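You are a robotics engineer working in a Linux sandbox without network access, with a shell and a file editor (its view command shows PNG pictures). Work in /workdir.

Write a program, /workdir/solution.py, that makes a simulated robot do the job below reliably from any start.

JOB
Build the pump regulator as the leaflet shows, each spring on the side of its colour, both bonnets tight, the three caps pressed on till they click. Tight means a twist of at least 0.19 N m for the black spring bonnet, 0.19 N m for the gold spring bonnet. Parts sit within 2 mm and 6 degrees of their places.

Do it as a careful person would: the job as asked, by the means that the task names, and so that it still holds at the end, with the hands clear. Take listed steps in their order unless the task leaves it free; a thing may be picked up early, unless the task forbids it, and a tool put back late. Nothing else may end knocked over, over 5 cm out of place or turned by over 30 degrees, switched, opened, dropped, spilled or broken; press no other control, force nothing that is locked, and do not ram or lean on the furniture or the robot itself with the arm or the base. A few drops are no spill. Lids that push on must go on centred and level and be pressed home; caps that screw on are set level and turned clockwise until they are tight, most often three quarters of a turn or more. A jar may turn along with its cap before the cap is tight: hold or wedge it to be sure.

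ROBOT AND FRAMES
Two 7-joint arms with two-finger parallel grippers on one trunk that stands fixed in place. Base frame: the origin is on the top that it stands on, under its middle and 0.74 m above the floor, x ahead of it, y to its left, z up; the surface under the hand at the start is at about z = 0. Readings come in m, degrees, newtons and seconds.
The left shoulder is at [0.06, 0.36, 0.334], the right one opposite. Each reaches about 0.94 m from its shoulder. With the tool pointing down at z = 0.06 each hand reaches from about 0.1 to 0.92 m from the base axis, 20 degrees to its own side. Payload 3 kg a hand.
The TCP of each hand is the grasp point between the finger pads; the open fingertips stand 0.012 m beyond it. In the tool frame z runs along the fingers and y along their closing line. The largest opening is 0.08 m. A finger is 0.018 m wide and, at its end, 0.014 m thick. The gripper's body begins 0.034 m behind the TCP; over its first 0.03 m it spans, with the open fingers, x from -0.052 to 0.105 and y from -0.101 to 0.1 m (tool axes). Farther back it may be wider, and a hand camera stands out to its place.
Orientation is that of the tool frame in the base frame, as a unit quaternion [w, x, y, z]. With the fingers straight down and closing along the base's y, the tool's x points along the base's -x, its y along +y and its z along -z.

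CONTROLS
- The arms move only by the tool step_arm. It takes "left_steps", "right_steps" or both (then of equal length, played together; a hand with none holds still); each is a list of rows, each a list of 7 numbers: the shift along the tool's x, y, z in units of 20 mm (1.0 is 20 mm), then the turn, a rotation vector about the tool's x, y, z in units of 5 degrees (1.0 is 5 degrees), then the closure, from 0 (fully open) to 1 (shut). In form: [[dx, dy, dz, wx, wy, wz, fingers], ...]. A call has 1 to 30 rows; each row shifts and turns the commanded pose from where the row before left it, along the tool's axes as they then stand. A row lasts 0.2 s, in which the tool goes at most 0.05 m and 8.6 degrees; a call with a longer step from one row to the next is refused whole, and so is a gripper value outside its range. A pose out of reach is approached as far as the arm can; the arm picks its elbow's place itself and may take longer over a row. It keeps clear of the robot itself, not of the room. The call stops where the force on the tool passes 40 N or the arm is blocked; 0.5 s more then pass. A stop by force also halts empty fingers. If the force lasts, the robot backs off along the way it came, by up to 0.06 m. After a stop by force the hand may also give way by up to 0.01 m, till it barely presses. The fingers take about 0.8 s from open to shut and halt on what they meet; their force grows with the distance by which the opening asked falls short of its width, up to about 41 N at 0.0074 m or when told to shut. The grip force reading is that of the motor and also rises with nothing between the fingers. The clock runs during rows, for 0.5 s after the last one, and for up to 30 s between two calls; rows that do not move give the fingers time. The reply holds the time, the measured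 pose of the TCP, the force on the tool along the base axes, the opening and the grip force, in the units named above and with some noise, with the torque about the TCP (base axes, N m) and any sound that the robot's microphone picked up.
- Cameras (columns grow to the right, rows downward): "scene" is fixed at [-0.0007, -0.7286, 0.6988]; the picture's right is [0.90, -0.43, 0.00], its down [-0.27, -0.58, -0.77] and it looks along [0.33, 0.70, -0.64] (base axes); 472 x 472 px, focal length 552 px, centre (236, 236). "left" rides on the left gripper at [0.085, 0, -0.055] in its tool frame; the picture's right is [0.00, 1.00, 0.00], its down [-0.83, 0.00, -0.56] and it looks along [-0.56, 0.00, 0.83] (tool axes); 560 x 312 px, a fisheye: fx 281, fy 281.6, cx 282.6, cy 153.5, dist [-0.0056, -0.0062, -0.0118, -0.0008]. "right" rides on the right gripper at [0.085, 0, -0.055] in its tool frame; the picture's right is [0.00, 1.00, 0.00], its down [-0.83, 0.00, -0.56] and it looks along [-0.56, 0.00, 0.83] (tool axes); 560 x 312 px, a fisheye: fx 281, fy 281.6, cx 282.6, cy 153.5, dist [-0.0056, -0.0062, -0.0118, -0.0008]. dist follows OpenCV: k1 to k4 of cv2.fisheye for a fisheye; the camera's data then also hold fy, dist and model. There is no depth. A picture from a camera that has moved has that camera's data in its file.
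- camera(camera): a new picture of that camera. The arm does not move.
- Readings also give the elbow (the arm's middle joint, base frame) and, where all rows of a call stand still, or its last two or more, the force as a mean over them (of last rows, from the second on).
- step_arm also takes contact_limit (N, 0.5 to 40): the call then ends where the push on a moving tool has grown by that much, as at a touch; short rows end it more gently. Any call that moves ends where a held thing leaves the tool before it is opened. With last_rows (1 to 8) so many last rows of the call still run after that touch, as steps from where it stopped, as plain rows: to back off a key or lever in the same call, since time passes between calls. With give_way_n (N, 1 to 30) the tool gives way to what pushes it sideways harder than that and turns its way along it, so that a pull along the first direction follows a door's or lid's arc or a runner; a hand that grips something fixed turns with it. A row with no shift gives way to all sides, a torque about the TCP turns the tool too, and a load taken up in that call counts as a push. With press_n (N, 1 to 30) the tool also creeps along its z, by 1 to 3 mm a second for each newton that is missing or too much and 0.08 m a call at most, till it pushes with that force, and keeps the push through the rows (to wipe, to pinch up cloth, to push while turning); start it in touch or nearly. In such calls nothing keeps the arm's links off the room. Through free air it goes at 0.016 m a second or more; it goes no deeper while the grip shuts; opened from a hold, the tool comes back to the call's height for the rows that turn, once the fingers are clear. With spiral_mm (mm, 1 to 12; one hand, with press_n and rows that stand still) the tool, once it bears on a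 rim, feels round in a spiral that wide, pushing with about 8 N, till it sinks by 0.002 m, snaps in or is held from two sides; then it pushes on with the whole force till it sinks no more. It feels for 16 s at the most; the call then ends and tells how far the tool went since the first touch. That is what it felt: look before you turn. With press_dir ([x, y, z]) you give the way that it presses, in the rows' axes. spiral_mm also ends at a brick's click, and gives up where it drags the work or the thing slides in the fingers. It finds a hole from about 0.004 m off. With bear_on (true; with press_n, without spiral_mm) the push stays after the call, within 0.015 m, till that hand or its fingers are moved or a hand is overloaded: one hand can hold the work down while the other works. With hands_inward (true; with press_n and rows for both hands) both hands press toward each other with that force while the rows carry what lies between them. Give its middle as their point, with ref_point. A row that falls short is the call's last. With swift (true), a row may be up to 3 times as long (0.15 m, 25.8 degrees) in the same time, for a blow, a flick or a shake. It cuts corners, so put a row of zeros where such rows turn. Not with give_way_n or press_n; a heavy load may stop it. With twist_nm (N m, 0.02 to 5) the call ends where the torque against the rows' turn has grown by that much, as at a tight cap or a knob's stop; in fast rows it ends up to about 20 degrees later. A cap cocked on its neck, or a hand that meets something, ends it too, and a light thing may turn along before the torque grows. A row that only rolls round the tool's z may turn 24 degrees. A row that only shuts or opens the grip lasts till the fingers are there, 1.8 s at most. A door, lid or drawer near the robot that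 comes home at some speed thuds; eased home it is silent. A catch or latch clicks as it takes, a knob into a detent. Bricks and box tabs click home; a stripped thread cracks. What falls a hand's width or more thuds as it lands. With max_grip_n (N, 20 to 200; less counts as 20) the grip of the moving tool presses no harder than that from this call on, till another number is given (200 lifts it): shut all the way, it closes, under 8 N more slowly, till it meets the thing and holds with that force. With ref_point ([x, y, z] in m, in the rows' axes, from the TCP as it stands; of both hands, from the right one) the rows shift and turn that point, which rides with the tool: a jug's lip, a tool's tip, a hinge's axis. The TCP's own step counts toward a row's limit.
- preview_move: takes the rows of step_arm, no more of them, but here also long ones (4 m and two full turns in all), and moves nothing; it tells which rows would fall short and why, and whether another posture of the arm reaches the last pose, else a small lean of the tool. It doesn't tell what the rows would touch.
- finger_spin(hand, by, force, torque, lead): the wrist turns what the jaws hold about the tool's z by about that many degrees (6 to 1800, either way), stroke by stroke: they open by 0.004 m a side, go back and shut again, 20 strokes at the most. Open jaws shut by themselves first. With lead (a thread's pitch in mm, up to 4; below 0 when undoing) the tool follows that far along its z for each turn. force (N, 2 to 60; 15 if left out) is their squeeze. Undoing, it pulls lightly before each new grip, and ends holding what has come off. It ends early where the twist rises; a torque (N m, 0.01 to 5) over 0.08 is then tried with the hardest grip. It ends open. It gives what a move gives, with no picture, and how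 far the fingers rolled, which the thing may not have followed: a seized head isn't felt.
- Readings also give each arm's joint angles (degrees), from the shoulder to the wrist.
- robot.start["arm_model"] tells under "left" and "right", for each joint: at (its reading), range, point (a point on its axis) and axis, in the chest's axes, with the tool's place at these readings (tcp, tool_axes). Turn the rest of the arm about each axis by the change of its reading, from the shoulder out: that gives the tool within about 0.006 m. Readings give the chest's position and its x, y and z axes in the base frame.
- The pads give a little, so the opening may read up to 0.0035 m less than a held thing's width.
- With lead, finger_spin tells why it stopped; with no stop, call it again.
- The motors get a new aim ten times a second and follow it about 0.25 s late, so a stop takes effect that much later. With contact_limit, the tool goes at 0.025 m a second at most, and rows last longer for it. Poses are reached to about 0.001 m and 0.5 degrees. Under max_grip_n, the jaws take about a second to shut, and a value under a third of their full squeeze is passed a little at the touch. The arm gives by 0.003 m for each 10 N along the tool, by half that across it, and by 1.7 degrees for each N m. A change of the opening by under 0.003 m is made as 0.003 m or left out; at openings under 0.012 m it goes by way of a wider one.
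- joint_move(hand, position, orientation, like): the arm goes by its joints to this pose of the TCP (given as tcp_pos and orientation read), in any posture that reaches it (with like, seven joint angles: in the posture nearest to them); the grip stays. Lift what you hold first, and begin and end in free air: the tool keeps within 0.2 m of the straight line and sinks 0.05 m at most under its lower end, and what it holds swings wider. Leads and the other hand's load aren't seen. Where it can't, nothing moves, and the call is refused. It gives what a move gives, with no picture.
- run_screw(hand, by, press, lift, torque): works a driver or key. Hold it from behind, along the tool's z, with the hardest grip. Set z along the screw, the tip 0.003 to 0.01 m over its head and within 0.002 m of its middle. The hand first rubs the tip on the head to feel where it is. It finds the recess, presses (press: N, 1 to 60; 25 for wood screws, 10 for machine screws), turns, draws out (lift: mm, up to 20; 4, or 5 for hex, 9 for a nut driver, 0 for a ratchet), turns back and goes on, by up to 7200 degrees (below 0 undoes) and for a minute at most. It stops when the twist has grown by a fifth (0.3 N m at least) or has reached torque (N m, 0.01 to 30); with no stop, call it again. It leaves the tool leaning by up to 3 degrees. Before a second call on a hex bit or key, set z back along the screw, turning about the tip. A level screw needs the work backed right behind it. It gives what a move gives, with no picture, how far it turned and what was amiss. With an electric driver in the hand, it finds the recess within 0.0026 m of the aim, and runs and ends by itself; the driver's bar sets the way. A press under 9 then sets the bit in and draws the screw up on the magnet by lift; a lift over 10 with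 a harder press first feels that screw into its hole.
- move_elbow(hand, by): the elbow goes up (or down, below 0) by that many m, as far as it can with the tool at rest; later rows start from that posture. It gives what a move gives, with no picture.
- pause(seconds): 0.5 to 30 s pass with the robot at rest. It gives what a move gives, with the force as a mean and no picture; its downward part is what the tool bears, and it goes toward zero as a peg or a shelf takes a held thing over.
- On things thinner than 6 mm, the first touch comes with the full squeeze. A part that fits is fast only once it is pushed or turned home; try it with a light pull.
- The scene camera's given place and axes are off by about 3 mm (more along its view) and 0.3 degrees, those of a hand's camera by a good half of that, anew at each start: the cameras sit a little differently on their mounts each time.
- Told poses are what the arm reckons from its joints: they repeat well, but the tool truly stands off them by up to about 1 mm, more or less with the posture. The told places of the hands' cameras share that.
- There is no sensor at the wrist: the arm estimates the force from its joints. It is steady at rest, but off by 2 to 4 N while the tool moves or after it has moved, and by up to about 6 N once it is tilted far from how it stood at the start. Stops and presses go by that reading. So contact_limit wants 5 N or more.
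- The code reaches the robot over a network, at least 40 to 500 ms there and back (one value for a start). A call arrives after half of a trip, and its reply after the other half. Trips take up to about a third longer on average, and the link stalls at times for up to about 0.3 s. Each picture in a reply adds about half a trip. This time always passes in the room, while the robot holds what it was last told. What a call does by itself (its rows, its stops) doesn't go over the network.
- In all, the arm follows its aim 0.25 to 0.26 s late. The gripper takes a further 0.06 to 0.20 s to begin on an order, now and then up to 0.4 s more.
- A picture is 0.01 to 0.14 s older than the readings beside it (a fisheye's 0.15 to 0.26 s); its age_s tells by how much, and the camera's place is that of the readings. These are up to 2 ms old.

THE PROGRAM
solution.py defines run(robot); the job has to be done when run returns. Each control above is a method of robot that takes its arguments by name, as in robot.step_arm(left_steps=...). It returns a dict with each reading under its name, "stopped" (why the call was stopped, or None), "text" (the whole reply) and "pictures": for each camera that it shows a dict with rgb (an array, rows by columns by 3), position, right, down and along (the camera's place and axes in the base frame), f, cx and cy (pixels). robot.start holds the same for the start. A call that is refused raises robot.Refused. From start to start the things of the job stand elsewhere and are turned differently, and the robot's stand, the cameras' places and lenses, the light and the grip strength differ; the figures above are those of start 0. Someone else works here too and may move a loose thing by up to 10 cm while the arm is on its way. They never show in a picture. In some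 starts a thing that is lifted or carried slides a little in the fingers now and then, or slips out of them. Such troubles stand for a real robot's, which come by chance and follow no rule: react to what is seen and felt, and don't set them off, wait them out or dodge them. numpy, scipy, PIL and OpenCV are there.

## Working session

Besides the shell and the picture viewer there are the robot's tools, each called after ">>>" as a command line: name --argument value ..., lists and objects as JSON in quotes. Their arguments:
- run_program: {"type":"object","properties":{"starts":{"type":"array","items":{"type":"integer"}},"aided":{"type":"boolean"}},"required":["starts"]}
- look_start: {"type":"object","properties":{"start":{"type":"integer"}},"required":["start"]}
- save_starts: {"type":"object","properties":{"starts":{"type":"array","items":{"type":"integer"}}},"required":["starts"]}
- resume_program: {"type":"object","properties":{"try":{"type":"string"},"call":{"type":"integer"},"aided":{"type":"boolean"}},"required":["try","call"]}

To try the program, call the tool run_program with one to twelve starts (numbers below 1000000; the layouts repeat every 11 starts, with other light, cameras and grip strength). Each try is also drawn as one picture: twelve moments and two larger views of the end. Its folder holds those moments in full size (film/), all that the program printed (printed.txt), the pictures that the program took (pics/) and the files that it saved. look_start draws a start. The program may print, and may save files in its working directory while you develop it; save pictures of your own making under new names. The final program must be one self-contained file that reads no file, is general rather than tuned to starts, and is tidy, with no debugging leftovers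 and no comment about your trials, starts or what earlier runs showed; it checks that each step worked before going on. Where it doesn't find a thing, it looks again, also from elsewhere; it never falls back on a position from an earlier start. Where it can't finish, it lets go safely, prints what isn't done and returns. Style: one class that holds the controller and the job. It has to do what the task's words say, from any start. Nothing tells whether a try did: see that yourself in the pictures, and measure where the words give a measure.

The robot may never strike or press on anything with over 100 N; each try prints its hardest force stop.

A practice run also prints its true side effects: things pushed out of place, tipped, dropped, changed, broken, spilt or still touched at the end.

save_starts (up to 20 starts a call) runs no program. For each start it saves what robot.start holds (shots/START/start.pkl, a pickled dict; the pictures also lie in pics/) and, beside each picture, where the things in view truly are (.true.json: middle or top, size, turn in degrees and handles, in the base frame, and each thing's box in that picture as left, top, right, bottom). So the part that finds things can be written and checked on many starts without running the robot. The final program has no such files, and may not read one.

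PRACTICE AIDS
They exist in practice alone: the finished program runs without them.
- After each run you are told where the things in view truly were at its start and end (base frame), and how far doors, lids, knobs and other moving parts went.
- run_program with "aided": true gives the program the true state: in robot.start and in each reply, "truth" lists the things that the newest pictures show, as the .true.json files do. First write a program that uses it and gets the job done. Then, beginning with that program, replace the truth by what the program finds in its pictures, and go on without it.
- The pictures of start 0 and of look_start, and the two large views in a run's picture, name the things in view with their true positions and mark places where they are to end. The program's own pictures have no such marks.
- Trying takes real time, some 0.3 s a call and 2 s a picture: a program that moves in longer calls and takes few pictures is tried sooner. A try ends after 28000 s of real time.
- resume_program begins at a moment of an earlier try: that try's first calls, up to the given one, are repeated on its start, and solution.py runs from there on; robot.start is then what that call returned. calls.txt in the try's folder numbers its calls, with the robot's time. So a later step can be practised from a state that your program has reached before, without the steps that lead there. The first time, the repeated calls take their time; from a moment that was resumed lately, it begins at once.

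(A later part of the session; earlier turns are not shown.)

>>> resume_program --try "020_start40" --call 164

```text
start 40: the program ran to its end; ended at 250 s after 31 calls; force stops 0; side effects: none; picture: runs/021_start40/film.png
truly, at the start (base frame, m): pressure spool middle [0.209, -0.016, 0.033], turned -86.0 degrees; spring seat middle [0.419, 0.396, 0.008], turned -8.0 degrees; red regulator spring middle [0.428, 0.022, 0.018], turned 9.0 degrees; spring guide middle [0.312, -0.173, 0.011], turned 123.0 degrees; flow spool middle [0.383, 0.267, 0.027], turned 20.0 degrees; spring seat middle [0.242, 0.085, 0.008], turned -138.0 degrees; green regulator spring middle [0.261, 0.174, 0.018], turned 70.0 degrees; spring guide middle [0.183, 0.05, 0.011], turned -18.0 degrees; damping jet middle [0.315, 0.008, 0.009], turned 29.0 degrees; black spring bonnet middle [0.133, -0.067, 0.017], turned 66.0 degrees; red tamper cap middle [0.401, 0.345, 0.009], turned 13.0 degrees; gold spring bonnet middle [0.087, 0.155, 0.019], turned 158.0 degrees; green tamper cap middle [0.411, 0.154, 0.009], turned 113.0 degrees; regulator leaflet middle [0.574, 0.056, 0.133], turned -88.0 degrees; right spool carrier middle [0.23, 0.37, 0.009], turned -90.0 degrees
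truly, at the end (base frame, m): pressure spool middle [0.209, -0.016, 0.033], turned -86.0 degrees; spring seat middle [0.419, 0.396, 0.008], turned -8.0 degrees; red regulator spring middle [0.428, 0.022, 0.018], turned 9.0 degrees; spring guide middle [0.312, -0.173, 0.011], turned 123.0 degrees; flow spool middle [0.383, 0.267, 0.027], turned 20.0 degrees; spring seat middle [0.242, 0.085, 0.008], turned -138.0 degrees; green regulator spring middle [0.261, 0.174, 0.018], turned 70.0 degrees; spring guide middle [0.183, 0.05, 0.011], turned -18.0 degrees; damping jet middle [0.32, 0.13, 0.048], turned -105.0 degrees; black spring bonnet middle [0.133, -0.067, 0.017], turned 66.0 degrees; red tamper cap middle [0.401, 0.345, 0.009], turned 13.0 degrees; gold spring bonnet middle [0.087, 0.155, 0.019], turned 158.0 degrees; green tamper cap middle [0.411, 0.154, 0.009], turned 113.0 degrees
```

```bash
cd /workdir; cat runs/021_start40/log.txt | head -100; ls runs | tail -20; wc -l src/*.py
```

```text
travel left [0.44 0.44 0.36] [-0.  0.  0.] top 0.36 miss 0.0016 None [10.4, -31.6, -20.0, 143.8, -11.2, 66.5, -2.2]
swing left [-11.3, -29.5, -0.6, 143.8, -0.3, 65.6, -11.5] None 241.2
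left 0 -30 -20 left hand would fall short: row 2 (row 2: the arm would meet the robot's body; short by 0.037 m and 0.0 degrees; no clear posture reaches the last pose from here)
left 0 -42 -20 left hand would fall short: row 2 (row 2: the arm would meet the robot's body; short by 0.037 m and 0.0 degrees; no clear posture reaches the last pose from here)
left 20 -42 -20 left hand would fall short: row 2 (row 2: the arm would meet the robot's body; short by 0.013 m and 0.0 degrees; no clear posture reaches the last pose from here; it does with the tool turned by [-23.0, -1.0, 19.0] degrees about the base axes)
left 40 -55 0 OK
left 60 -55 0 OK
left 80 -55 0 left hand would fall short: row 2 (row 2: the arm would meet the robot's body; short by 0.032 m and 0.0 degrees; no clear posture reaches the last pose from here; it does with the tool turned by [3.0, 17.0, -25.0] degrees about the base axes)
left 180 30 0 left hand would fall short: row 3 (row 3: the arm would meet the robot's body; short by 0.058 m and 0.0 degrees; no clear posture reaches the last pose from here)
left 200 30 0 left hand would fall short: row 2 (row 2: the arm would meet the robot's body; short by 0.085 m and 0.0 degrees; no clear posture reaches the last pose from here; it does with the tool turned by [-24.0, -9.0, 15.0] degrees about the base axes)
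left 200 30 20 left hand would fall short: row 2 (row 2: the arm would meet the robot's body; short by 0.06 m and 0.0 degrees; no clear posture reaches the last pose from here; it does with the tool turned by [-26.0, -4.0, 14.0] degrees about the base axes)
left 220 30 0 left hand would fall short: row 2 (row 2: the arm would meet the robot's body; short by 0.084 m and 0.0 degrees; no clear posture reaches the last pose from here; it does with the tool turned by [-14.0, 2.0, 5.0] degrees about the base axes)
left 220 30 20 left hand would fall short: row 2 (row 2: the arm would meet the robot's body; short by 0.077 m and 0.0 degrees; no clear posture reaches the last pose from here; it does with the tool turned by [-12.0, -6.0, 7.0] degrees about the base axes)
left 240 30 0 left hand would fall short: row 2 (row 2: joint 4, 7 at its end (1 is at the shoulder); short by 0.062 m and 0.0 degrees; no clear posture reaches the last pose from here; it does with the tool turned by [-14.0, -3.0, 5.0] degrees about the base axes)
left 240 30 20 left hand would fall short: row 2 (row 2: joint 4, 7 at its end (1 is at the shoulder); short by 0.105 m and 0.0 degrees; no clear posture reaches the last pose from here; it does with the tool turned by [-15.0, -2.0, 1.0] degrees about the base axes)
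travel left [0.44 0.44 0.36] [-0.  0.  0.] top 0.36 miss 0.0001 None [-11.1, -29.5, -0.7, 143.8, -0.4, 65.6, -11.9]
swing left [-78.2, -13.8, -1.0, 126.7, -0.1, 67.1, -34.1] None 246.5
swing right [-11.7, -29.4, -0.2, 143.6, -0.1, 66.0, -11.7] None 249.2
right 0 -30 -20 right hand would fall short: row 1, 2 (row 1: the arm would meet the other arm; short by 0.165 m and 6.0 degrees; no clear posture reaches the last pose from here)
right 0 -42 -20 right hand would fall short: row 1, 2 (row 1: the arm is stretched; short by 0.153 m and 7.0 degrees; no clear posture reaches the last pose from here)
right 20 -42 -20 right hand would fall short: row 1, 2 (row 1: the arm is stretched; short by 0.186 m and 9.0 degrees; no clear posture reaches the last pose from here)
right 40 -55 0 right hand would fall short: row 1, 2 (row 1: the arm is stretched; short by 0.206 m and 14.0 degrees; no clear posture reaches the last pose from here)
right 60 -55 0 right hand would fall short: row 1, 2 (row 1: the arm is stretched; short by 0.231 m and 19.0 degrees; no clear posture reaches the last pose from here)
right 80 -55 0 right hand would fall short: row 1, 2 (row 1: the arm would meet the other arm; short by 0.268 m and 26.0 degrees; no clear posture reaches the last pose from here)
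right 180 30 0 right hand would fall short: row 2, 3 (row 2: the arm would meet the robot's body; short by 0.43 m and 80.0 degrees; no clear posture reaches the last pose from here)
right 200 30 0 right hand would fall short: row 1, 2 (row 1: the arm would meet the robot's body; short by 0.402 m and 66.0 degrees; no clear posture reaches the last pose from here)
right 200 30 20 right hand would fall short: row 1, 2 (row 1: the arm would meet the robot's body; short by 0.447 m and 77.0 degrees; no clear posture reaches the last pose from here)
right 220 30 0 right hand would fall short: row 1, 2 (row 1: the arm would meet the robot's body; short by 0.368 m and 53.0 degrees; no clear posture reaches the last pose from here)
right 220 30 20 right hand would fall short: row 1, 2 (row 1: the arm would meet the robot's body; short by 0.421 m and 64.0 degrees; no clear posture reaches the last pose from here)
right 240 30 0 right hand would fall short: row 1, 2 (row 1: the arm would meet the robot's body; short by 0.341 m and 43.0 degrees; no clear posture reaches the last pose from here)
right 240 30 20 right hand would fall short: row 1, 2 (row 1: the arm would meet the robot's body; short by 0.389 m and 51.0 degrees; no clear posture reaches the last pose from here)
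016_start10
017_start10
018_start25
018_start26
018_start27
018_start28
018_start29
018_start30
018_start31
018_start32
018_start33
018_start34
018_start35
019_start36
019_start37
020_start38
020_start39
020_start40
020_start41
021_start40
    67 src/00_head.py
   521 src/10_core.py
   205 src/20_see.py
   251 src/30_find.py
   436 src/40_job.py
    34 src/99_dev.py
    15 src/exp1.py
    33 src/exp2.py
    24 src/exp3.py
    22 src/exp4.py
    23 src/exp5.py
   162 src/proto.py
  1793 total
```

```bash
cd /workdir; cat src/00_head.py src/10_core.py
```

```text
"""Builds the pump regulator with a two-armed robot."""
import cv2
import numpy as np
from scipy.spatial.transform import Rotation

MM = 0.001
UP = np.array([0.0, 0.0, 1.0])
ORIGIN = dict(centre=np.zeros(3), yaw=0.0)
SIDE = {'left': 1, 'right': -1}

# Parts are turned shapes: (from, to, radius) along the axis, in mm from the foot.
# 'grip' is the height of the grasp point over the foot, 'width' what the jaws then hold.
PARTS = {
    'damping jet': dict(colour='brass', rings=[(0, 18, 6.5)], grip=21, width=13),
    'jet cap': dict(colour='yellow', rings=[(0, 8, 6.5), (8, 11, 12), (11, 23, 9)], grip=24.5, width=18),
    'pressure spool': dict(colour='grey', rings=[(0, 43, 6), (43, 53, 4)], grip=46, width=12),
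    'flow spool': dict(colour='grey', rings=[(0, 43, 7.5), (43, 53, 4)], grip=46, width=15),
    'spring seat': dict(colour='brass', rings=[(0, 9, 10.5), (9, 15, 6.3)], grip=14, width=21),
    'red regulator spring': dict(colour='red', rings=[(0, 36, 10)], grip=30, width=20),
    'green regulator spring': dict(colour='green', rings=[(0, 36, 10)], grip=30, width=20),
    'spring guide': dict(colour='grey', rings=[(0, 12, 6.3), (12, 21, 10.5)], grip=25, width=21),
    'black spring bonnet': dict(colour='grey', rings=[(0, 47, 16.5), (47, 73, 17.5), (73, 84, 6)], grip=64, width=35),
    'gold spring bonnet': dict(colour='brass', rings=[(0, 47, 18.5), (47, 73, 19.5), (73, 84, 8)], grip=64, width=39),
    'red tamper cap': dict(colour='red', rings=[(0, 18, 10.5)], grip=17, width=21),
    'green tamper cap': dict(colour='green', rings=[(0, 18, 12.5)], grip=17, width=25),
}

# The leaflet's steps: the part, its port (1 red, 0 middle, -1 green), and three heights of its foot in mm:
# where it meets what it goes into, how low the hand brings it, and where it ends.
STEPS = [('damping jet', 0, 68, 60, 39), ('jet cap', 0, 68, 59, 59),
         ('pressure spool', 1, 78, 47, 35), ('flow spool', -1, 78, 47, 35),
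         ('spring seat', 1, 88, 78, 78), ('spring seat', -1, 88, 78, 78),
         ('red regulator spring', 1, 93, 87, 87), ('green regulator spring', -1, 93, 87, 87),
         ('spring guide', 1, 123, 111, 111), ('spring guide', -1, 123, 111, 111),
         ('black spring bonnet', 1, 132, 73, 67), ('gold spring bonnet', -1, 132, 73, 67),
         ('red tamper cap', 1, 151, 139, 139), ('green tamper cap', -1, 151, 139, 139)]
# The twist, in N m, to which the bonnets are run down, and the least that a check has to show.
TWIST_ASKED, TWIST_NEEDED = 0.3, 0.22

# Stations of the left hand (x, y, z, yaw); the right one mirrors them. It looks at the bench from those of SURVEY.
READY, PARKED = (0.44, 0.44, 0.36, 0), (0.15, 0.83, 0.38, 45)
SURVEY = [(0.39, 0.42, 0.27, 0), (0.33, 0.24, 0.21, 70), (0.36, 0.12, 0.27, 0), (0.27, 0.13, 0.21, -90),
          (0.27, 0.13, 0.21, -160), (0.34, 0.12, 0.27, -175), (0.4, 0.42, 0.27, -175), (0.38, 0.4, 0.21, -90)]
# Where each hand looks at the body from: the port, the height and the yaw.
CLOSE_UPS = [(0, 0.135, -175), (0, 0.135, -90), (1, 0.15, 0), (-1, 0.15, 0)]

# The hand as prisms, in mm in the tool frame: half the width along y, and the outline in x and z.
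HAND = [(103, [(-21, -34), (21, -34), (32, -95), (32, -112), (-32, -112), (-32, -95)]),
        (19, [(-28, -43), (-53, -43), (-53, -83), (-28, -83)]),
        (8, [(28, -86), (76, -65), (80, -74), (30, -97)]),
        (18, [(95, -48), (110, -70), (90, -84), (75, -62)]),
        (46, [(-46, -112), (46, -112), (46, -200), (-46, -200)])]

# The part of the bench that is searched, in x and y.
BENCH = ((-0.04, 0.66), (-0.55, 0.64))
# The height map of the bench: its corner, its cell and its size in cells.
MAP_CORNER, MAP_CELL, MAP_SHAPE = np.array([-0.25, -0.95]), 0.002, (600, 950)
MARGINS = (0.002, 0.004, 0.007, 0.011, 0.016)


# Colours as (red - green, green - blue) over brightness, in a picture balanced on the bench's own colour.
COLOURS = {'grey': (-0.075, -0.245), 'brass': (0.17, 0.34), 'yellow': (0.01, 0.72), 'red': (1.1, -0.13),
           'green': (-0.87, 0.43), 'blue': (-0.32, -0.93)}
# From how strong a tint on a pixel counts as showing a colour; blue is told from grey by its strength.
FAINTEST = {'grey': 0.078, 'brass': 0.19, 'yellow': 0.22, 'red': 0.22, 'green': 0.22}
# Fisheye pictures are redrawn as those of a pinhole camera with this size and focal length.
VIEW_SIZE, VIEW_FOCUS = np.array([800, 400]), 300.0

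class Failed(Exception):
    """A step could not be done."""


class Upset(Exception):
    """Something is not as it was thought to be, so the step begins again."""


class Assembler:
    """The controller of both arms and the job."""

    def __init__(self, robot):
        self.robot = robot
        self.now = robot.start
        self.closure = {hand: 0.0 for hand in SIDE}
        self.chain = {hand: self.read_chain(hand) for hand in SIDE}
        self.own = self.height_map(self.own_pieces())
        self.own_maps = [self.swollen(self.own, 2 * margin) for margin in MARGINS]
        self.cameras = {hand: dict(offset=np.zeros(3), turn=np.eye(3)) for hand in SIDE}
        self.bench = None
        self.things = []
        self.carriers = []
        self.body = None
        self.leaflet = None
        self.held = None
        self.active = None
        self.doubts = []
        self.stale = False
        self.clicked = False

    # ---------------------------------------------------------------- geometry

    @staticmethod
    def unit(v):
        return v / np.linalg.norm(v, axis=-1, keepdims=True)

    @staticmethod
    def heading(angle):
        return np.array([np.cos(np.radians(angle)), np.sin(np.radians(angle)), 0.0])

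    @staticmethod
    def bearing(v):
        return np.degrees(np.arctan2(v[..., 1], v[..., 0]))

    @staticmethod
    def wrap(angle, middle=0.0):
        return (angle - middle + 180) % 360 - 180 + middle

    @staticmethod
    def frame(yaw, tilt=0.0, roll=0.0):
        """Tool axes: leaning by tilt toward the heading yaw, and rolled about that heading."""
        angles = np.stack(np.broadcast_arrays(yaw, roll, 180.0 - np.asarray(tilt)), -1)
        return Rotation.from_euler('ZXY', angles, degrees=True).as_matrix()

    def angles(self, axes):
        yaw, roll, pitch = Rotation.from_matrix(axes).as_euler('ZXY', degrees=True).T
        return yaw, self.wrap(180 - pitch), roll

    def across(self, axis):
        """Two directions at right angles to an axis."""
        u = self.unit(np.cross(axis, UP if abs(axis[2]) < 0.7 else [1.0, 0.0, 0.0]))
        return u, np.cross(axis, u)

    def circle(self, centre, axis, radius, count=24):
        u, v = self.across(axis)
        turn = np.arange(count)[:, None] * 2 * np.pi / count
        return centre + radius * (np.cos(turn) * u + np.sin(turn) * v)

    def hulls(self, thing, count=24):
        """The two rims of each cylinder that a part is made of, without what is sunk in a hole."""
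        foot, axis, sunk = thing['foot'], thing['axis'], thing.get('sunk', 0)
        rim = self.circle(np.zeros(3), axis, MM, count)
        return [np.vstack([foot + axis * z * MM + radius * rim for z in (max(low, sunk), high)])
                for low, high, radius in PARTS[thing['kind']]['rings'] if high > sunk]

    @staticmethod
    def length(kind):
        return PARTS[kind]['rings'][-1][1] * MM

    def middle(self, thing):
        return thing['foot'] + thing['axis'] * self.length(thing['kind']) / 2

    def block(self, place, x, y, z):
        """The corners of a box, given by its spans in mm about a place (centre and yaw)."""
        ahead, left = self.heading(place['yaw']), self.heading(place['yaw'] + 90)
        return np.array([place['centre'] + (a * ahead + b * left + c * UP) * MM for a in x for b in y for c in z])

    def port(self, side):
        """The foot of the body's red (1), middle (0) or green (-1) bore."""
        return self.body['centre'] + self.heading(self.body['yaw'] + 90) * side * 48 * MM

    # ---------------------------------------------------------------- kinematics

    def read_chain(self, hand):
        model, chest = self.robot.start['arm_model'][hand], np.array(self.robot.start['chest position'])
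        return dict(zero=np.radians(model['at']), limits=np.radians(model['range']),
                    points=np.array(model['point']) + chest, axes=self.unit(np.array(model['axis'])),
                    tcp=np.array(model['tcp']) + chest,
                    tool=Rotation.from_matrix(np.array(model['tool_axes']).T).as_matrix())

    def shoulder(self, hand):
        return self.chain[hand]['points'][0] * [1, 1, 0]

    def forward(self, hand, joints):
        """For rows of joint angles: the tool's pose and a point and the direction of each joint's axis."""
        chain = self.chain[hand]
        turn, shift = np.tile(np.eye(3), (len(joints), 1, 1)), np.zeros((len(joints), 3))
        points, axes = [], []
        for j in range(7):
            points.append(turn @ chain['points'][j] + shift)
            axes.append(turn @ chain['axes'][j])
            step = np.outer(joints[:, j] - chain['zero'][j], chain['axes'][j])
            turn = turn @ Rotation.from_rotvec(step).as_matrix()
            shift = points[-1] - turn @ chain['points'][j]
        return turn @ chain['tcp'] + shift, turn @ chain['tool'], np.stack(points, 1), np.stack(axes, 1)

    def inverse(self, hand, places, frames):
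        """Elbow-up joint angles for tool poses, and by how many degrees they keep off their limits."""
        limits, side = self.chain[hand]['limits'], SIDE[hand]
        azimuth = self.bearing(places - self.shoulder(hand))
        roll = self.wrap(side * (self.bearing(frames[:, :, 1]) - 90 - azimuth), -45)
        joints = np.tile([0.0, 10, 0, 135, 0, 35, 0], (len(places), 1))
        joints[:, 0], joints[:, 6] = -side * azimuth, roll
        joints = np.radians(joints)
        for _ in range(40):
            tcp, tool, points, axes = self.forward(hand, joints)
            twist = Rotation.from_matrix(frames @ tool.transpose(0, 2, 1)).as_rotvec()
            error = np.hstack([places - tcp, 0.3 * twist])
            slopes = np.concatenate([np.cross(axes, tcp[:, None] - points), 0.3 * axes], 2)
            gram = slopes.transpose(0, 2, 1) @ slopes + 2e-4 * np.eye(6)
            step = (slopes @ np.linalg.solve(gram, error[..., None]))[..., 0]
            step *= np.minimum(1, 0.3 / (np.abs(step).max(1, keepdims=True) + 1e-9))
            joints = np.clip(joints + step, limits[:, 0] + 0.02, limits[:, 1] - 0.02)
        slack = np.degrees(np.minimum(joints - limits[:, 0], limits[:, 1] - joints).min(1))
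        return joints, np.where(np.linalg.norm(error, axis=1) < 0.002, slack, -1.0)

    # ---------------------------------------------------------------- room to move

    @staticmethod
    def cells(points):
        index = np.round((points[..., :2] - MAP_CORNER) / MAP_CELL).astype(np.int32)
        return np.clip(index, 0, np.array(MAP_SHAPE) - 1)

    def at_points(self, heights, points):
        index = self.cells(points)
        return heights[index[..., 0], index[..., 1]]

    def column(self, centre, radius, top):
        return np.vstack([self.circle(centre + z * UP, UP, radius) for z in (0, top)])

    def own_pieces(self):
        """Convex pieces of the robot's post and of the feet of its arms."""
        pieces = [self.block(ORIGIN, (-120, 63), (-32, 32), (0, 106)),
                  self.column(np.zeros(3), 0.05, 0.05), self.column(np.array([-0.012, 0, 0]), 0.027, 0.45)]
        for hand in SIDE:
            foot = self.shoulder(hand)
            pieces += [self.block(dict(centre=foot, yaw=0.0), (-160, 0), (-97, 97), (0, 90)),
                       self.column(foot, 0.076, 0.14), self.column(foot, 0.06, 0.3)]
        return pieces

    def fixed_pieces(self):
        """Convex pieces of the carriers and of the regulator's body."""
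        pieces = [self.block(carrier, (-75, 75), (-20, 20), (0, 18)) for carrier in self.carriers]
        if self.body:
            pieces += [self.column(bolt, 0.007, 0.018) for bolt in self.block(self.body, (-35, 35), (-101, 101), (0,))]
            pieces += [self.block(self.body, (-45, 45), (-111, 111), (0, 10)),
                       self.block(self.body, (-28, 28), (-78, 78), (0, 68)),
                       self.column(self.port(1), 0.013, 0.078), self.column(self.port(-1), 0.013, 0.078)]
        return pieces

    def height_map(self, pieces):
        heights = np.zeros(MAP_SHAPE, np.float32)
        for piece in sorted(pieces, key=lambda corners: corners[:, 2].max()):
            outline = cv2.convexHull(np.ascontiguousarray(self.cells(piece)[:, ::-1]))
            cv2.fillConvexPoly(heights, outline, float(piece[:, 2].max()))
        return heights

    def relief(self, skip=None):
        """The height map of all that is known to stand on the bench, but for one part."""
        pieces = self.fixed_pieces()
        for thing in self.things:
            if thing is not skip:
                pieces += self.hulls(thing)
        if self.leaflet:
            pieces += [self.block(self.leaflet, (x, 200), (-213, 213), (0, min(270, (x + 6) * 1.45)))
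                       for x in range(-2, 196, 4)]
        return self.height_map(pieces)

    @staticmethod
    def swollen(heights, margin):
        """A height map with all things grown by a margin; the bare bench stays as it is."""
        size = 2 * int(round(margin / MAP_CELL)) + 1
        wide = cv2.dilate(heights, cv2.getStructuringElement(cv2.MORPH_ELLIPSE, (size, size)))
        return np.where(wide > 0, wide + margin, 0)

    @staticmethod
    def hand_points(opening):
        """Points on the hand's faces, in the tool frame."""
        half = opening / MM / 2
        prisms = [(-width, width, outline, 11) for width, outline in HAND]
        for sign in (1, -1):
            prisms += [(sign * half, sign * (half + 14), [(-9, 12), (9, 12), (9, -9), (-9, -9)], 7),
                       (sign * (half + 12), sign * (half + 27), [(-10, -20), (10, -20), (10, -34), (-10, -34)], 10)]
        points = []
        for left, right, outline, pitch in prisms:
            corners = np.array(outline, float)
            rim = np.vstack([np.linspace(a, b, int(np.linalg.norm(b - a) / pitch) + 1, endpoint=False)
                             for a, b in zip(corners, np.roll(corners, -1, 0))])
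            points += [np.insert(rim, 1, y, 1) for y in np.linspace(left, right, int(abs(right - left) / pitch) + 2)]
            points += [np.insert((rim[::2] + corners.mean(0)) / 2, 1, y, 1) for y in (left, right)]
        return np.vstack(points) * MM

    def arm_points(self, hand, joints):
        """Points on the underside of the wrist and forearm, for rows of joint angles."""
        tcp, tool, points, axes = self.forward(hand, joints)
        elbow, wrist, pin = points[:, 3], points[:, 5], axes[:, 5]
        centres = [tcp - 0.207 * tool[:, :, 2], wrist + 0.06 * pin, wrist - 0.06 * pin]
        centres += [wrist + share * (elbow - wrist) for share in (0.25, 0.5, 0.75)]
< truncated lines 287-335 >
...stopped'])
            self.held = None
            self.doubts.append(self.pose(self.active)[0])
            raise Upset('the part has slipped out')

    def play(self, hand, rows, **options):
        """Runs rows; returns why they were stopped, or None."""
        for first in range(0, len(rows), 30):
            self.note(self.robot.step_arm(**{hand + '_steps': rows[first:first + 30]}, **options))
            if self.now['stopped']:
                return self.now['stopped']
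        return None

    def move(self, hand, place, axes=None, step=0.02, **options):
        axes = self.pose(hand)[1] if axes is None else axes
        return self.play(hand, self.rows(hand, [(place, axes)], step), **options)

    def settle(self, hand, place, axes, within=0.6 * MM):
        """Takes out what the arm lags behind a pose in free air."""
        for _ in range(2):
            at, tool = self.pose(hand)
            askew = np.degrees(Rotation.from_matrix(tool.T @ axes).magnitude())
            if np.linalg.norm(at - place) < within and askew < 0.6:
                break
            self.move(hand, place, axes, 0.01)

    def set_jaws(self, hand, opening, **options):
        self.closure[hand] = float(np.clip(1 - opening / 0.08, 0, 1))
        self.play(hand, self.still(hand), **options)

    def route(self, hand, goal, goal_axes):
        """Poses that swing the tool about its shoulder to a goal, no higher than the bench's things ask."""
        start, axes = self.pose(hand)
        yaw, tilt, roll = np.transpose([self.angles(axes), self.angles(goal_axes)])
        base, side = self.shoulder(hand), SIDE[hand]
        reach = [np.linalg.norm((p - base)[:2]) for p in (start, goal)]
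        azimuth = np.array([self.bearing(p - base) for p in (start, goal)])
        wrist = self.wrap(side * (yaw - azimuth), np.array([self.now[hand + '_joint angles'][6], -45]))
        count = int(min(22, max(np.linalg.norm(goal - start) / 0.045, np.ptp(wrist) / 16,
                                np.ptp(azimuth) / 8, np.ptp(tilt) / 8))) + 1
        share = np.linspace(0, 1, 3 * count + 1)
        swing, radius, wrist, tilt, roll, level = (np.interp(share, (0, 1), ends) for ends in
                                                   (azimuth, reach, wrist, tilt, roll, (start[2], goal[2])))
        if count > 4:
            radius = np.maximum(radius, np.interp(share, (0, 0.2, 0.8, 1), (reach[0], 0.31, 0.31, reach[1])))
        places = base + radius[:, None] * np.array([self.heading(a) for a in swing])
        frames = self.frame(swing + side * wrist, tilt, roll)
        points = self.hand_points(max(self.opening(hand), 0.08 * (1 - self.closure[hand])))
        if self.held:
            points = np.vstack([points, *self.hulls(self.held)])
        wide = self.swollen(self.relief(), 0.016)
        cloud = places[:, None] + points @ frames.transpose(0, 2, 1)
        need = np.maximum(level, self.depth_in(np.maximum(wide, np.minimum(self.own_maps[-1], 0.15)), cloud) + 0.008)
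        need = np.max([np.pad(need, 3, 'edge')[k:k + len(need)] for k in range(7)], 0)
        places[:, 2] = np.minimum(np.maximum.accumulate(need), np.maximum.accumulate(need[::-1])[::-1])
        places, frames = places[::3], frames[::3]
        joints, _ = self.inverse(hand, places, frames)
        places[:, 2] += max(0.0, self.depth_in(wide, self.arm_points(hand, joints)).max())
        return list(zip(places, frames)) + [(goal, goal_axes)]

    def reachable(self, hand, poses):
        try:
            reply = self.robot.preview_move(**{hand + '_steps': self.rows(hand, poses, 9.0, 179.0)})
        except self.robot.Refused:
            return False
        log('   preview', len(poses), reply['text'][:130].replace('\n', ' ')) if 'fall short' in reply['text'] else None
        return not any('fall short' in key for key in reply)

    def travel(self, hand, goal, axes):
        """Takes the tool to a pose in free air."""
        poses = self.route(hand, goal, axes)
        stop = self.play(hand, self.rows(hand, poses, 0.03 if self.held else 0.045))
        miss = np.linalg.norm(self.pose(hand)[0] - goal)
        log('travel', hand, goal, np.round(self.angles(axes)), 'top', round(max(p[2] for p, _ in poses), 3), 'miss', round(miss, 4), stop, self.now[hand + '_joint angles'])
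        return stop is None and miss < 0.012

    def swing(self, hand, x, y, z, yaw):
        """Goes by the joints to a pose high over the hand's own side, and arrives with the elbow up."""
        place, axes = np.array([x, SIDE[hand] * y, z]), self.frame(SIDE[hand] * yaw)
        joints = np.degrees(self.inverse(hand, place[None], axes[None])[0][0])
        self.note(self.robot.joint_move(hand=hand, position=place.tolist(), like=joints.tolist(),
                                        orientation=np.roll(Rotation.from_matrix(axes).as_quat(), 1).tolist()))
        log('swing', hand, self.now[hand + '_joint angles'], self.now['stopped'], self.now['t'])

    def retire(self, hand, station=READY):
        """Takes a hand up and out of the work, and on to a station."""
        for _ in range(2):
            if self.travel(hand, np.array(READY[:3]) * [1, SIDE[hand], 1], self.frame(0.0)):
                break
        self.swing(hand, *station)

    def use(self, hand):
        """Parks the other hand and brings this one out; straightens its arm if the elbow has drifted aside."""
        if self.active != hand:
            if self.active:
                self.retire(self.active, PARKED)
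            self.active = hand
            self.body = self.cameras[hand].get('body', self.body)
            self.swing(hand, *READY)
        elif abs(self.now[hand + '_joint angles'][2]) > 40 and not self.held:
            self.retire(hand)

    # ---------------------------------------------------------------- grasps

    def stance(self, thing):
        rise = thing['axis'][2]
        return 'upright' if rise > 0.95 else 'inverted' if rise < -0.95 else 'lying'

    @staticmethod
    def tip_reach(lean):
        """How far the corner of a leaning finger stands beyond the grasp point."""
        return (12 * np.cos(np.radians(lean)) + 9 * np.sin(np.radians(abs(lean)))) * MM

    def grasp_options(self, thing):
        """Ways to take a part: (cost, grasp point, (yaw, tilt, roll), jaw opening)."""
        if self.stance(thing) == 'lying':
            return self.side_grasps(thing) + self.end_grasps(thing)
        part, options = PARTS[thing['kind']], []
        widest = 2 * MM * max(ring[2] for ring in part['rings'])
        if self.stance(thing) == 'upright':
            tips = thing['foot'] + thing['axis'] * (part['grip'] - 12) * MM
            tilts = {tilt: 0 if tilt == 0 else 4 + abs(tilt) / 12 for tilt in (0, 10, -10, 18, -18, 26, -26, 33, -33, -41, -50)}
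        else:
            low, high, _ = max(part['rings'], key=lambda ring: ring[2])
            tips = thing['foot'] + thing['axis'] * min(high - 1.5, low + 16) * MM
            tilts = {33: 0, 27: 2, -48: 0, -42: 2, 0: 12}
        for yaw in range(0, 360, 10):
            for tilt, cost in tilts.items():
                for shift in (0, 0.004, -0.004):
                    point = tips + UP * self.tip_reach(tilt) + shift * self.heading(yaw)
                    for gap, extra in ((0.016, 0.0), (0.008, 0.7)):
                        options.append((cost + extra + 300 * abs(shift), point, (yaw, tilt, 0), widest + gap))
        return options

    def side_grasps(self, thing):
        """Grasps across a lying part; those that let it be stood up cost least."""
        part, length, options = PARTS[thing['kind']], self.length(thing['kind']), []
        widest = 2 * MM * max(ring[2] for ring in part['rings'])
        best = max(0.017, min(part['grip'] * MM - 0.004, length * 0.68))
        hull = np.vstack(self.hulls(thing, 12))
        stations = {best: 0.0, **({length * 0.5: 1.5, length * 0.3: 3.0} if length > 0.03 else {})}
        for gap, extra in ((0.024, 0.0), (0.012, 0.7)):
            points = self.hand_points(widest + gap)
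            fingers = points[points[:, 2] > -0.01]
            for sign, lean, roll in ((s, l, r) for s in (1, -1) for r in (0, 8, -8, 15, -15, 22, -22)
                                     for l in (50, 45, 39, 33, 27, 20, 10, 0, -10, -20, -32)):
                angles = (self.bearing(-sign * thing['axis']), sign * lean, roll)
                axes = self.frame(*angles)
                back = self.frame(angles[0], 0, roll)[:, 2]
                for station, cost in stations.items():
                    point = thing['foot'] + thing['axis'] * station
                    rise = max(0.0, 0.002 - (point[2] + (fingers @ axes[2]).min())) / -back[2]
                    stands = station + (points @ axes.T @ thing['axis']).min() > -0.008 and lean > 15
                    if rise < self.tip_reach(lean) - 0.0035 and ((hull - point) @ axes[:, 2]).min() > -0.032:
                        cost += extra + abs(roll) / 8 + (abs(lean - 40) / 15 if stands else 9 + abs(lean) / 20)
                        options.append((cost, point - rise * back, angles, widest + gap))
        return options

    def end_grasps(self, thing):
        """Grasps from end to end of a lying part, good for carrying it elsewhere."""
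        rings = PARTS[thing['kind']]['rings']
        span, tips = rings[-1][1] * MM, 0.002
        if span > 0.074:
            span, tips = rings[-1][0] * MM, self.middle(thing)[2] + (rings[-1][2] + 1.5) * MM
        centre = (thing['foot'] + thing['axis'] * span / 2) * [1, 1, 0]
        return [(13 + abs(tilt) / 10, centre + UP * (tips + self.tip_reach(tilt)),
                 (self.bearing(thing['axis']) + turn, tilt, 0), min(0.08, span + 0.014))
                for turn in (90, -90) for tilt in (0, 10, -10, 20, -20, -30)]

    def rank(self, options, heights, hands=tuple(SIDE)):
        """Yields (cost, hand, option) for those that keep clear of all things and are in reach, the best first."""
        maps = [self.swollen(heights, margin) for margin in MARGINS]
        options, waiting = sorted(options, key=lambda option: option[0]), []
        for first in range(0, len(options), 300):
            waiting = sorted(waiting + self.rate(options[first:first + 300], maps, hands), key=lambda entry: entry[0])
            bound = options[first + 300][0] + 4 if first + 300 < len(options) else np.inf
            while waiting and waiting[0][0] <= bound:
                yield waiting.pop(0)

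    def rate(self, options, maps, hands):
        places = np.array([option[1] for option in options])
        frames = self.frame(*np.transpose([option[2] for option in options]))
        openings = np.array([option[3] for option in options])
        room, own_room = np.zeros((2, len(options)))
        for opening in set(openings):
            chosen = openings == opening
            cloud = places[chosen, None] + self.hand_points(opening) @ frames[chosen].transpose(0, 2, 1)
            room[chosen], own_room[chosen] = self.clearance(maps, cloud), self.clearance(self.own_maps, cloud)
        free, rated = np.flatnonzero((room > 0) & (own_room > 0)), []
        for hand in hands if len(free) else ():
            joints, slack = self.inverse(hand, places[free], frames[free])
            slack = np.minimum(slack, self.inverse(hand, places[free] + 0.06 * UP, frames[free])[1])
            links = self.arm_points(hand, joints)
            crowding = (self.at_points(self.own, links) > links[..., 2]).mean(1)
            for k, spare, arm, crowded in zip(free, slack, self.clearance(maps, links), crowding):
                if spare > 0 and arm > 0.005:
                    cost = options[k][0] + 0.016 / room[k] + 0.016 / arm + 0.016 / own_room[k]
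                    cost += 12 / (min(spare, 30) + 2) + 30 * crowded + (0.5 if hand != self.active else 0)
                    rated.append((cost, hand, options[k]))
                    OWN[hand, id(options[k])] = (own_room[k], round(crowded, 3), round(spare))
        return rated

    def choose(self, options, heights, hands=tuple(SIDE), hover=0.06):
        """The best option that the robot confirms, as (hand, point, axes, opening); or None."""
        refused = []
        for cost, hand, option in self.rank(options, heights, hands):
            _, point, angles, opening = option
            if any(hand == h and np.abs(self.wrap(np.subtract(angles, a))).max() < 5
                   and np.linalg.norm(point - p) < 0.02 for h, p, a in refused):
                continue
            self.use(hand)
            axes = self.frame(*angles)
            log('  try', round(cost, 1), hand, point, np.round(angles), opening, OWN[hand, id(option)])
            if self.reachable(hand, self.route(hand, point + hover * UP, axes) + [(point, axes)]):
                log('chosen', 'after', len(refused))
                return hand, point, axes, opening
            refused.append((hand, point, angles))
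            if len(refused) > 60:
                break
        return None

    def holding_tilt(self, rise):
        """The tool's tilts, from -80 to 80 degrees, and by how much each leaves the held axis off a rise."""
        tilts = np.arange(-80, 80.1, 0.25)
        up = self.frame(0.0, tilts)[:, 2] @ self.held['axis']
        return tilts, np.abs(np.degrees(np.arcsin(np.clip(up, -1, 1))) - rise)

    def resting_options(self, hand):
        """Ways to set the held part down on a free spot: upright if the hand allows it, else lying."""
        hull, points = np.vstack(self.hulls(self.held)), self.hand_points(self.opening(hand))
        tilts, askew = self.holding_tilt(90)
        ups = self.frame(0.0, tilts)[:, 2]
        heights = -(hull @ ups.T).min(0)
        possible = heights + (points @ ups.T).min(0) > 0.0012
        if askew[possible].min(initial=180) > 9:
            askew = self.holding_tilt(0)[1]
        best = np.argmin(np.where(possible, askew + 0.01 * np.abs(tilts), 999))
        here, middle = self.pose(hand)[0], self.middle(self.held)
        standing = ups[best] @ self.held['axis'] > 0.9
        free = self.swollen(np.maximum(self.relief(), self.own), 0.045 if standing else 0.075)
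        spots = []
        for x in np.arange(0.14, 0.55, 0.025):
            for y in np.arange(-0.5, 0.51, 0.025):
                spot = np.array([x, y, 0.0])
                apart = min(np.linalg.norm(spot - self.port(side)) for side in (1, 0, -1))
                if (self.depth_in(free, spot[None] + MM * UP) < 0 and apart > 0.125
                        and np.linalg.norm(spot - self.shoulder(hand)) > 0.33):
                    spots.append((8 * np.linalg.norm((spot - here)[:2]) + 5 * apart, spot))
        options = []
        for cost, spot in sorted(spots, key=lambda entry: entry[0])[:60]:
            for yaw in range(0, 360, 30):
                point = spot - self.frame(yaw, tilts[best]) @ middle * [1, 1, 0] + heights[best] * UP
                options.append((cost, point, (yaw, tilts[best], 0), min(0.08, self.opening(hand) + 0.016)))
        return options
```

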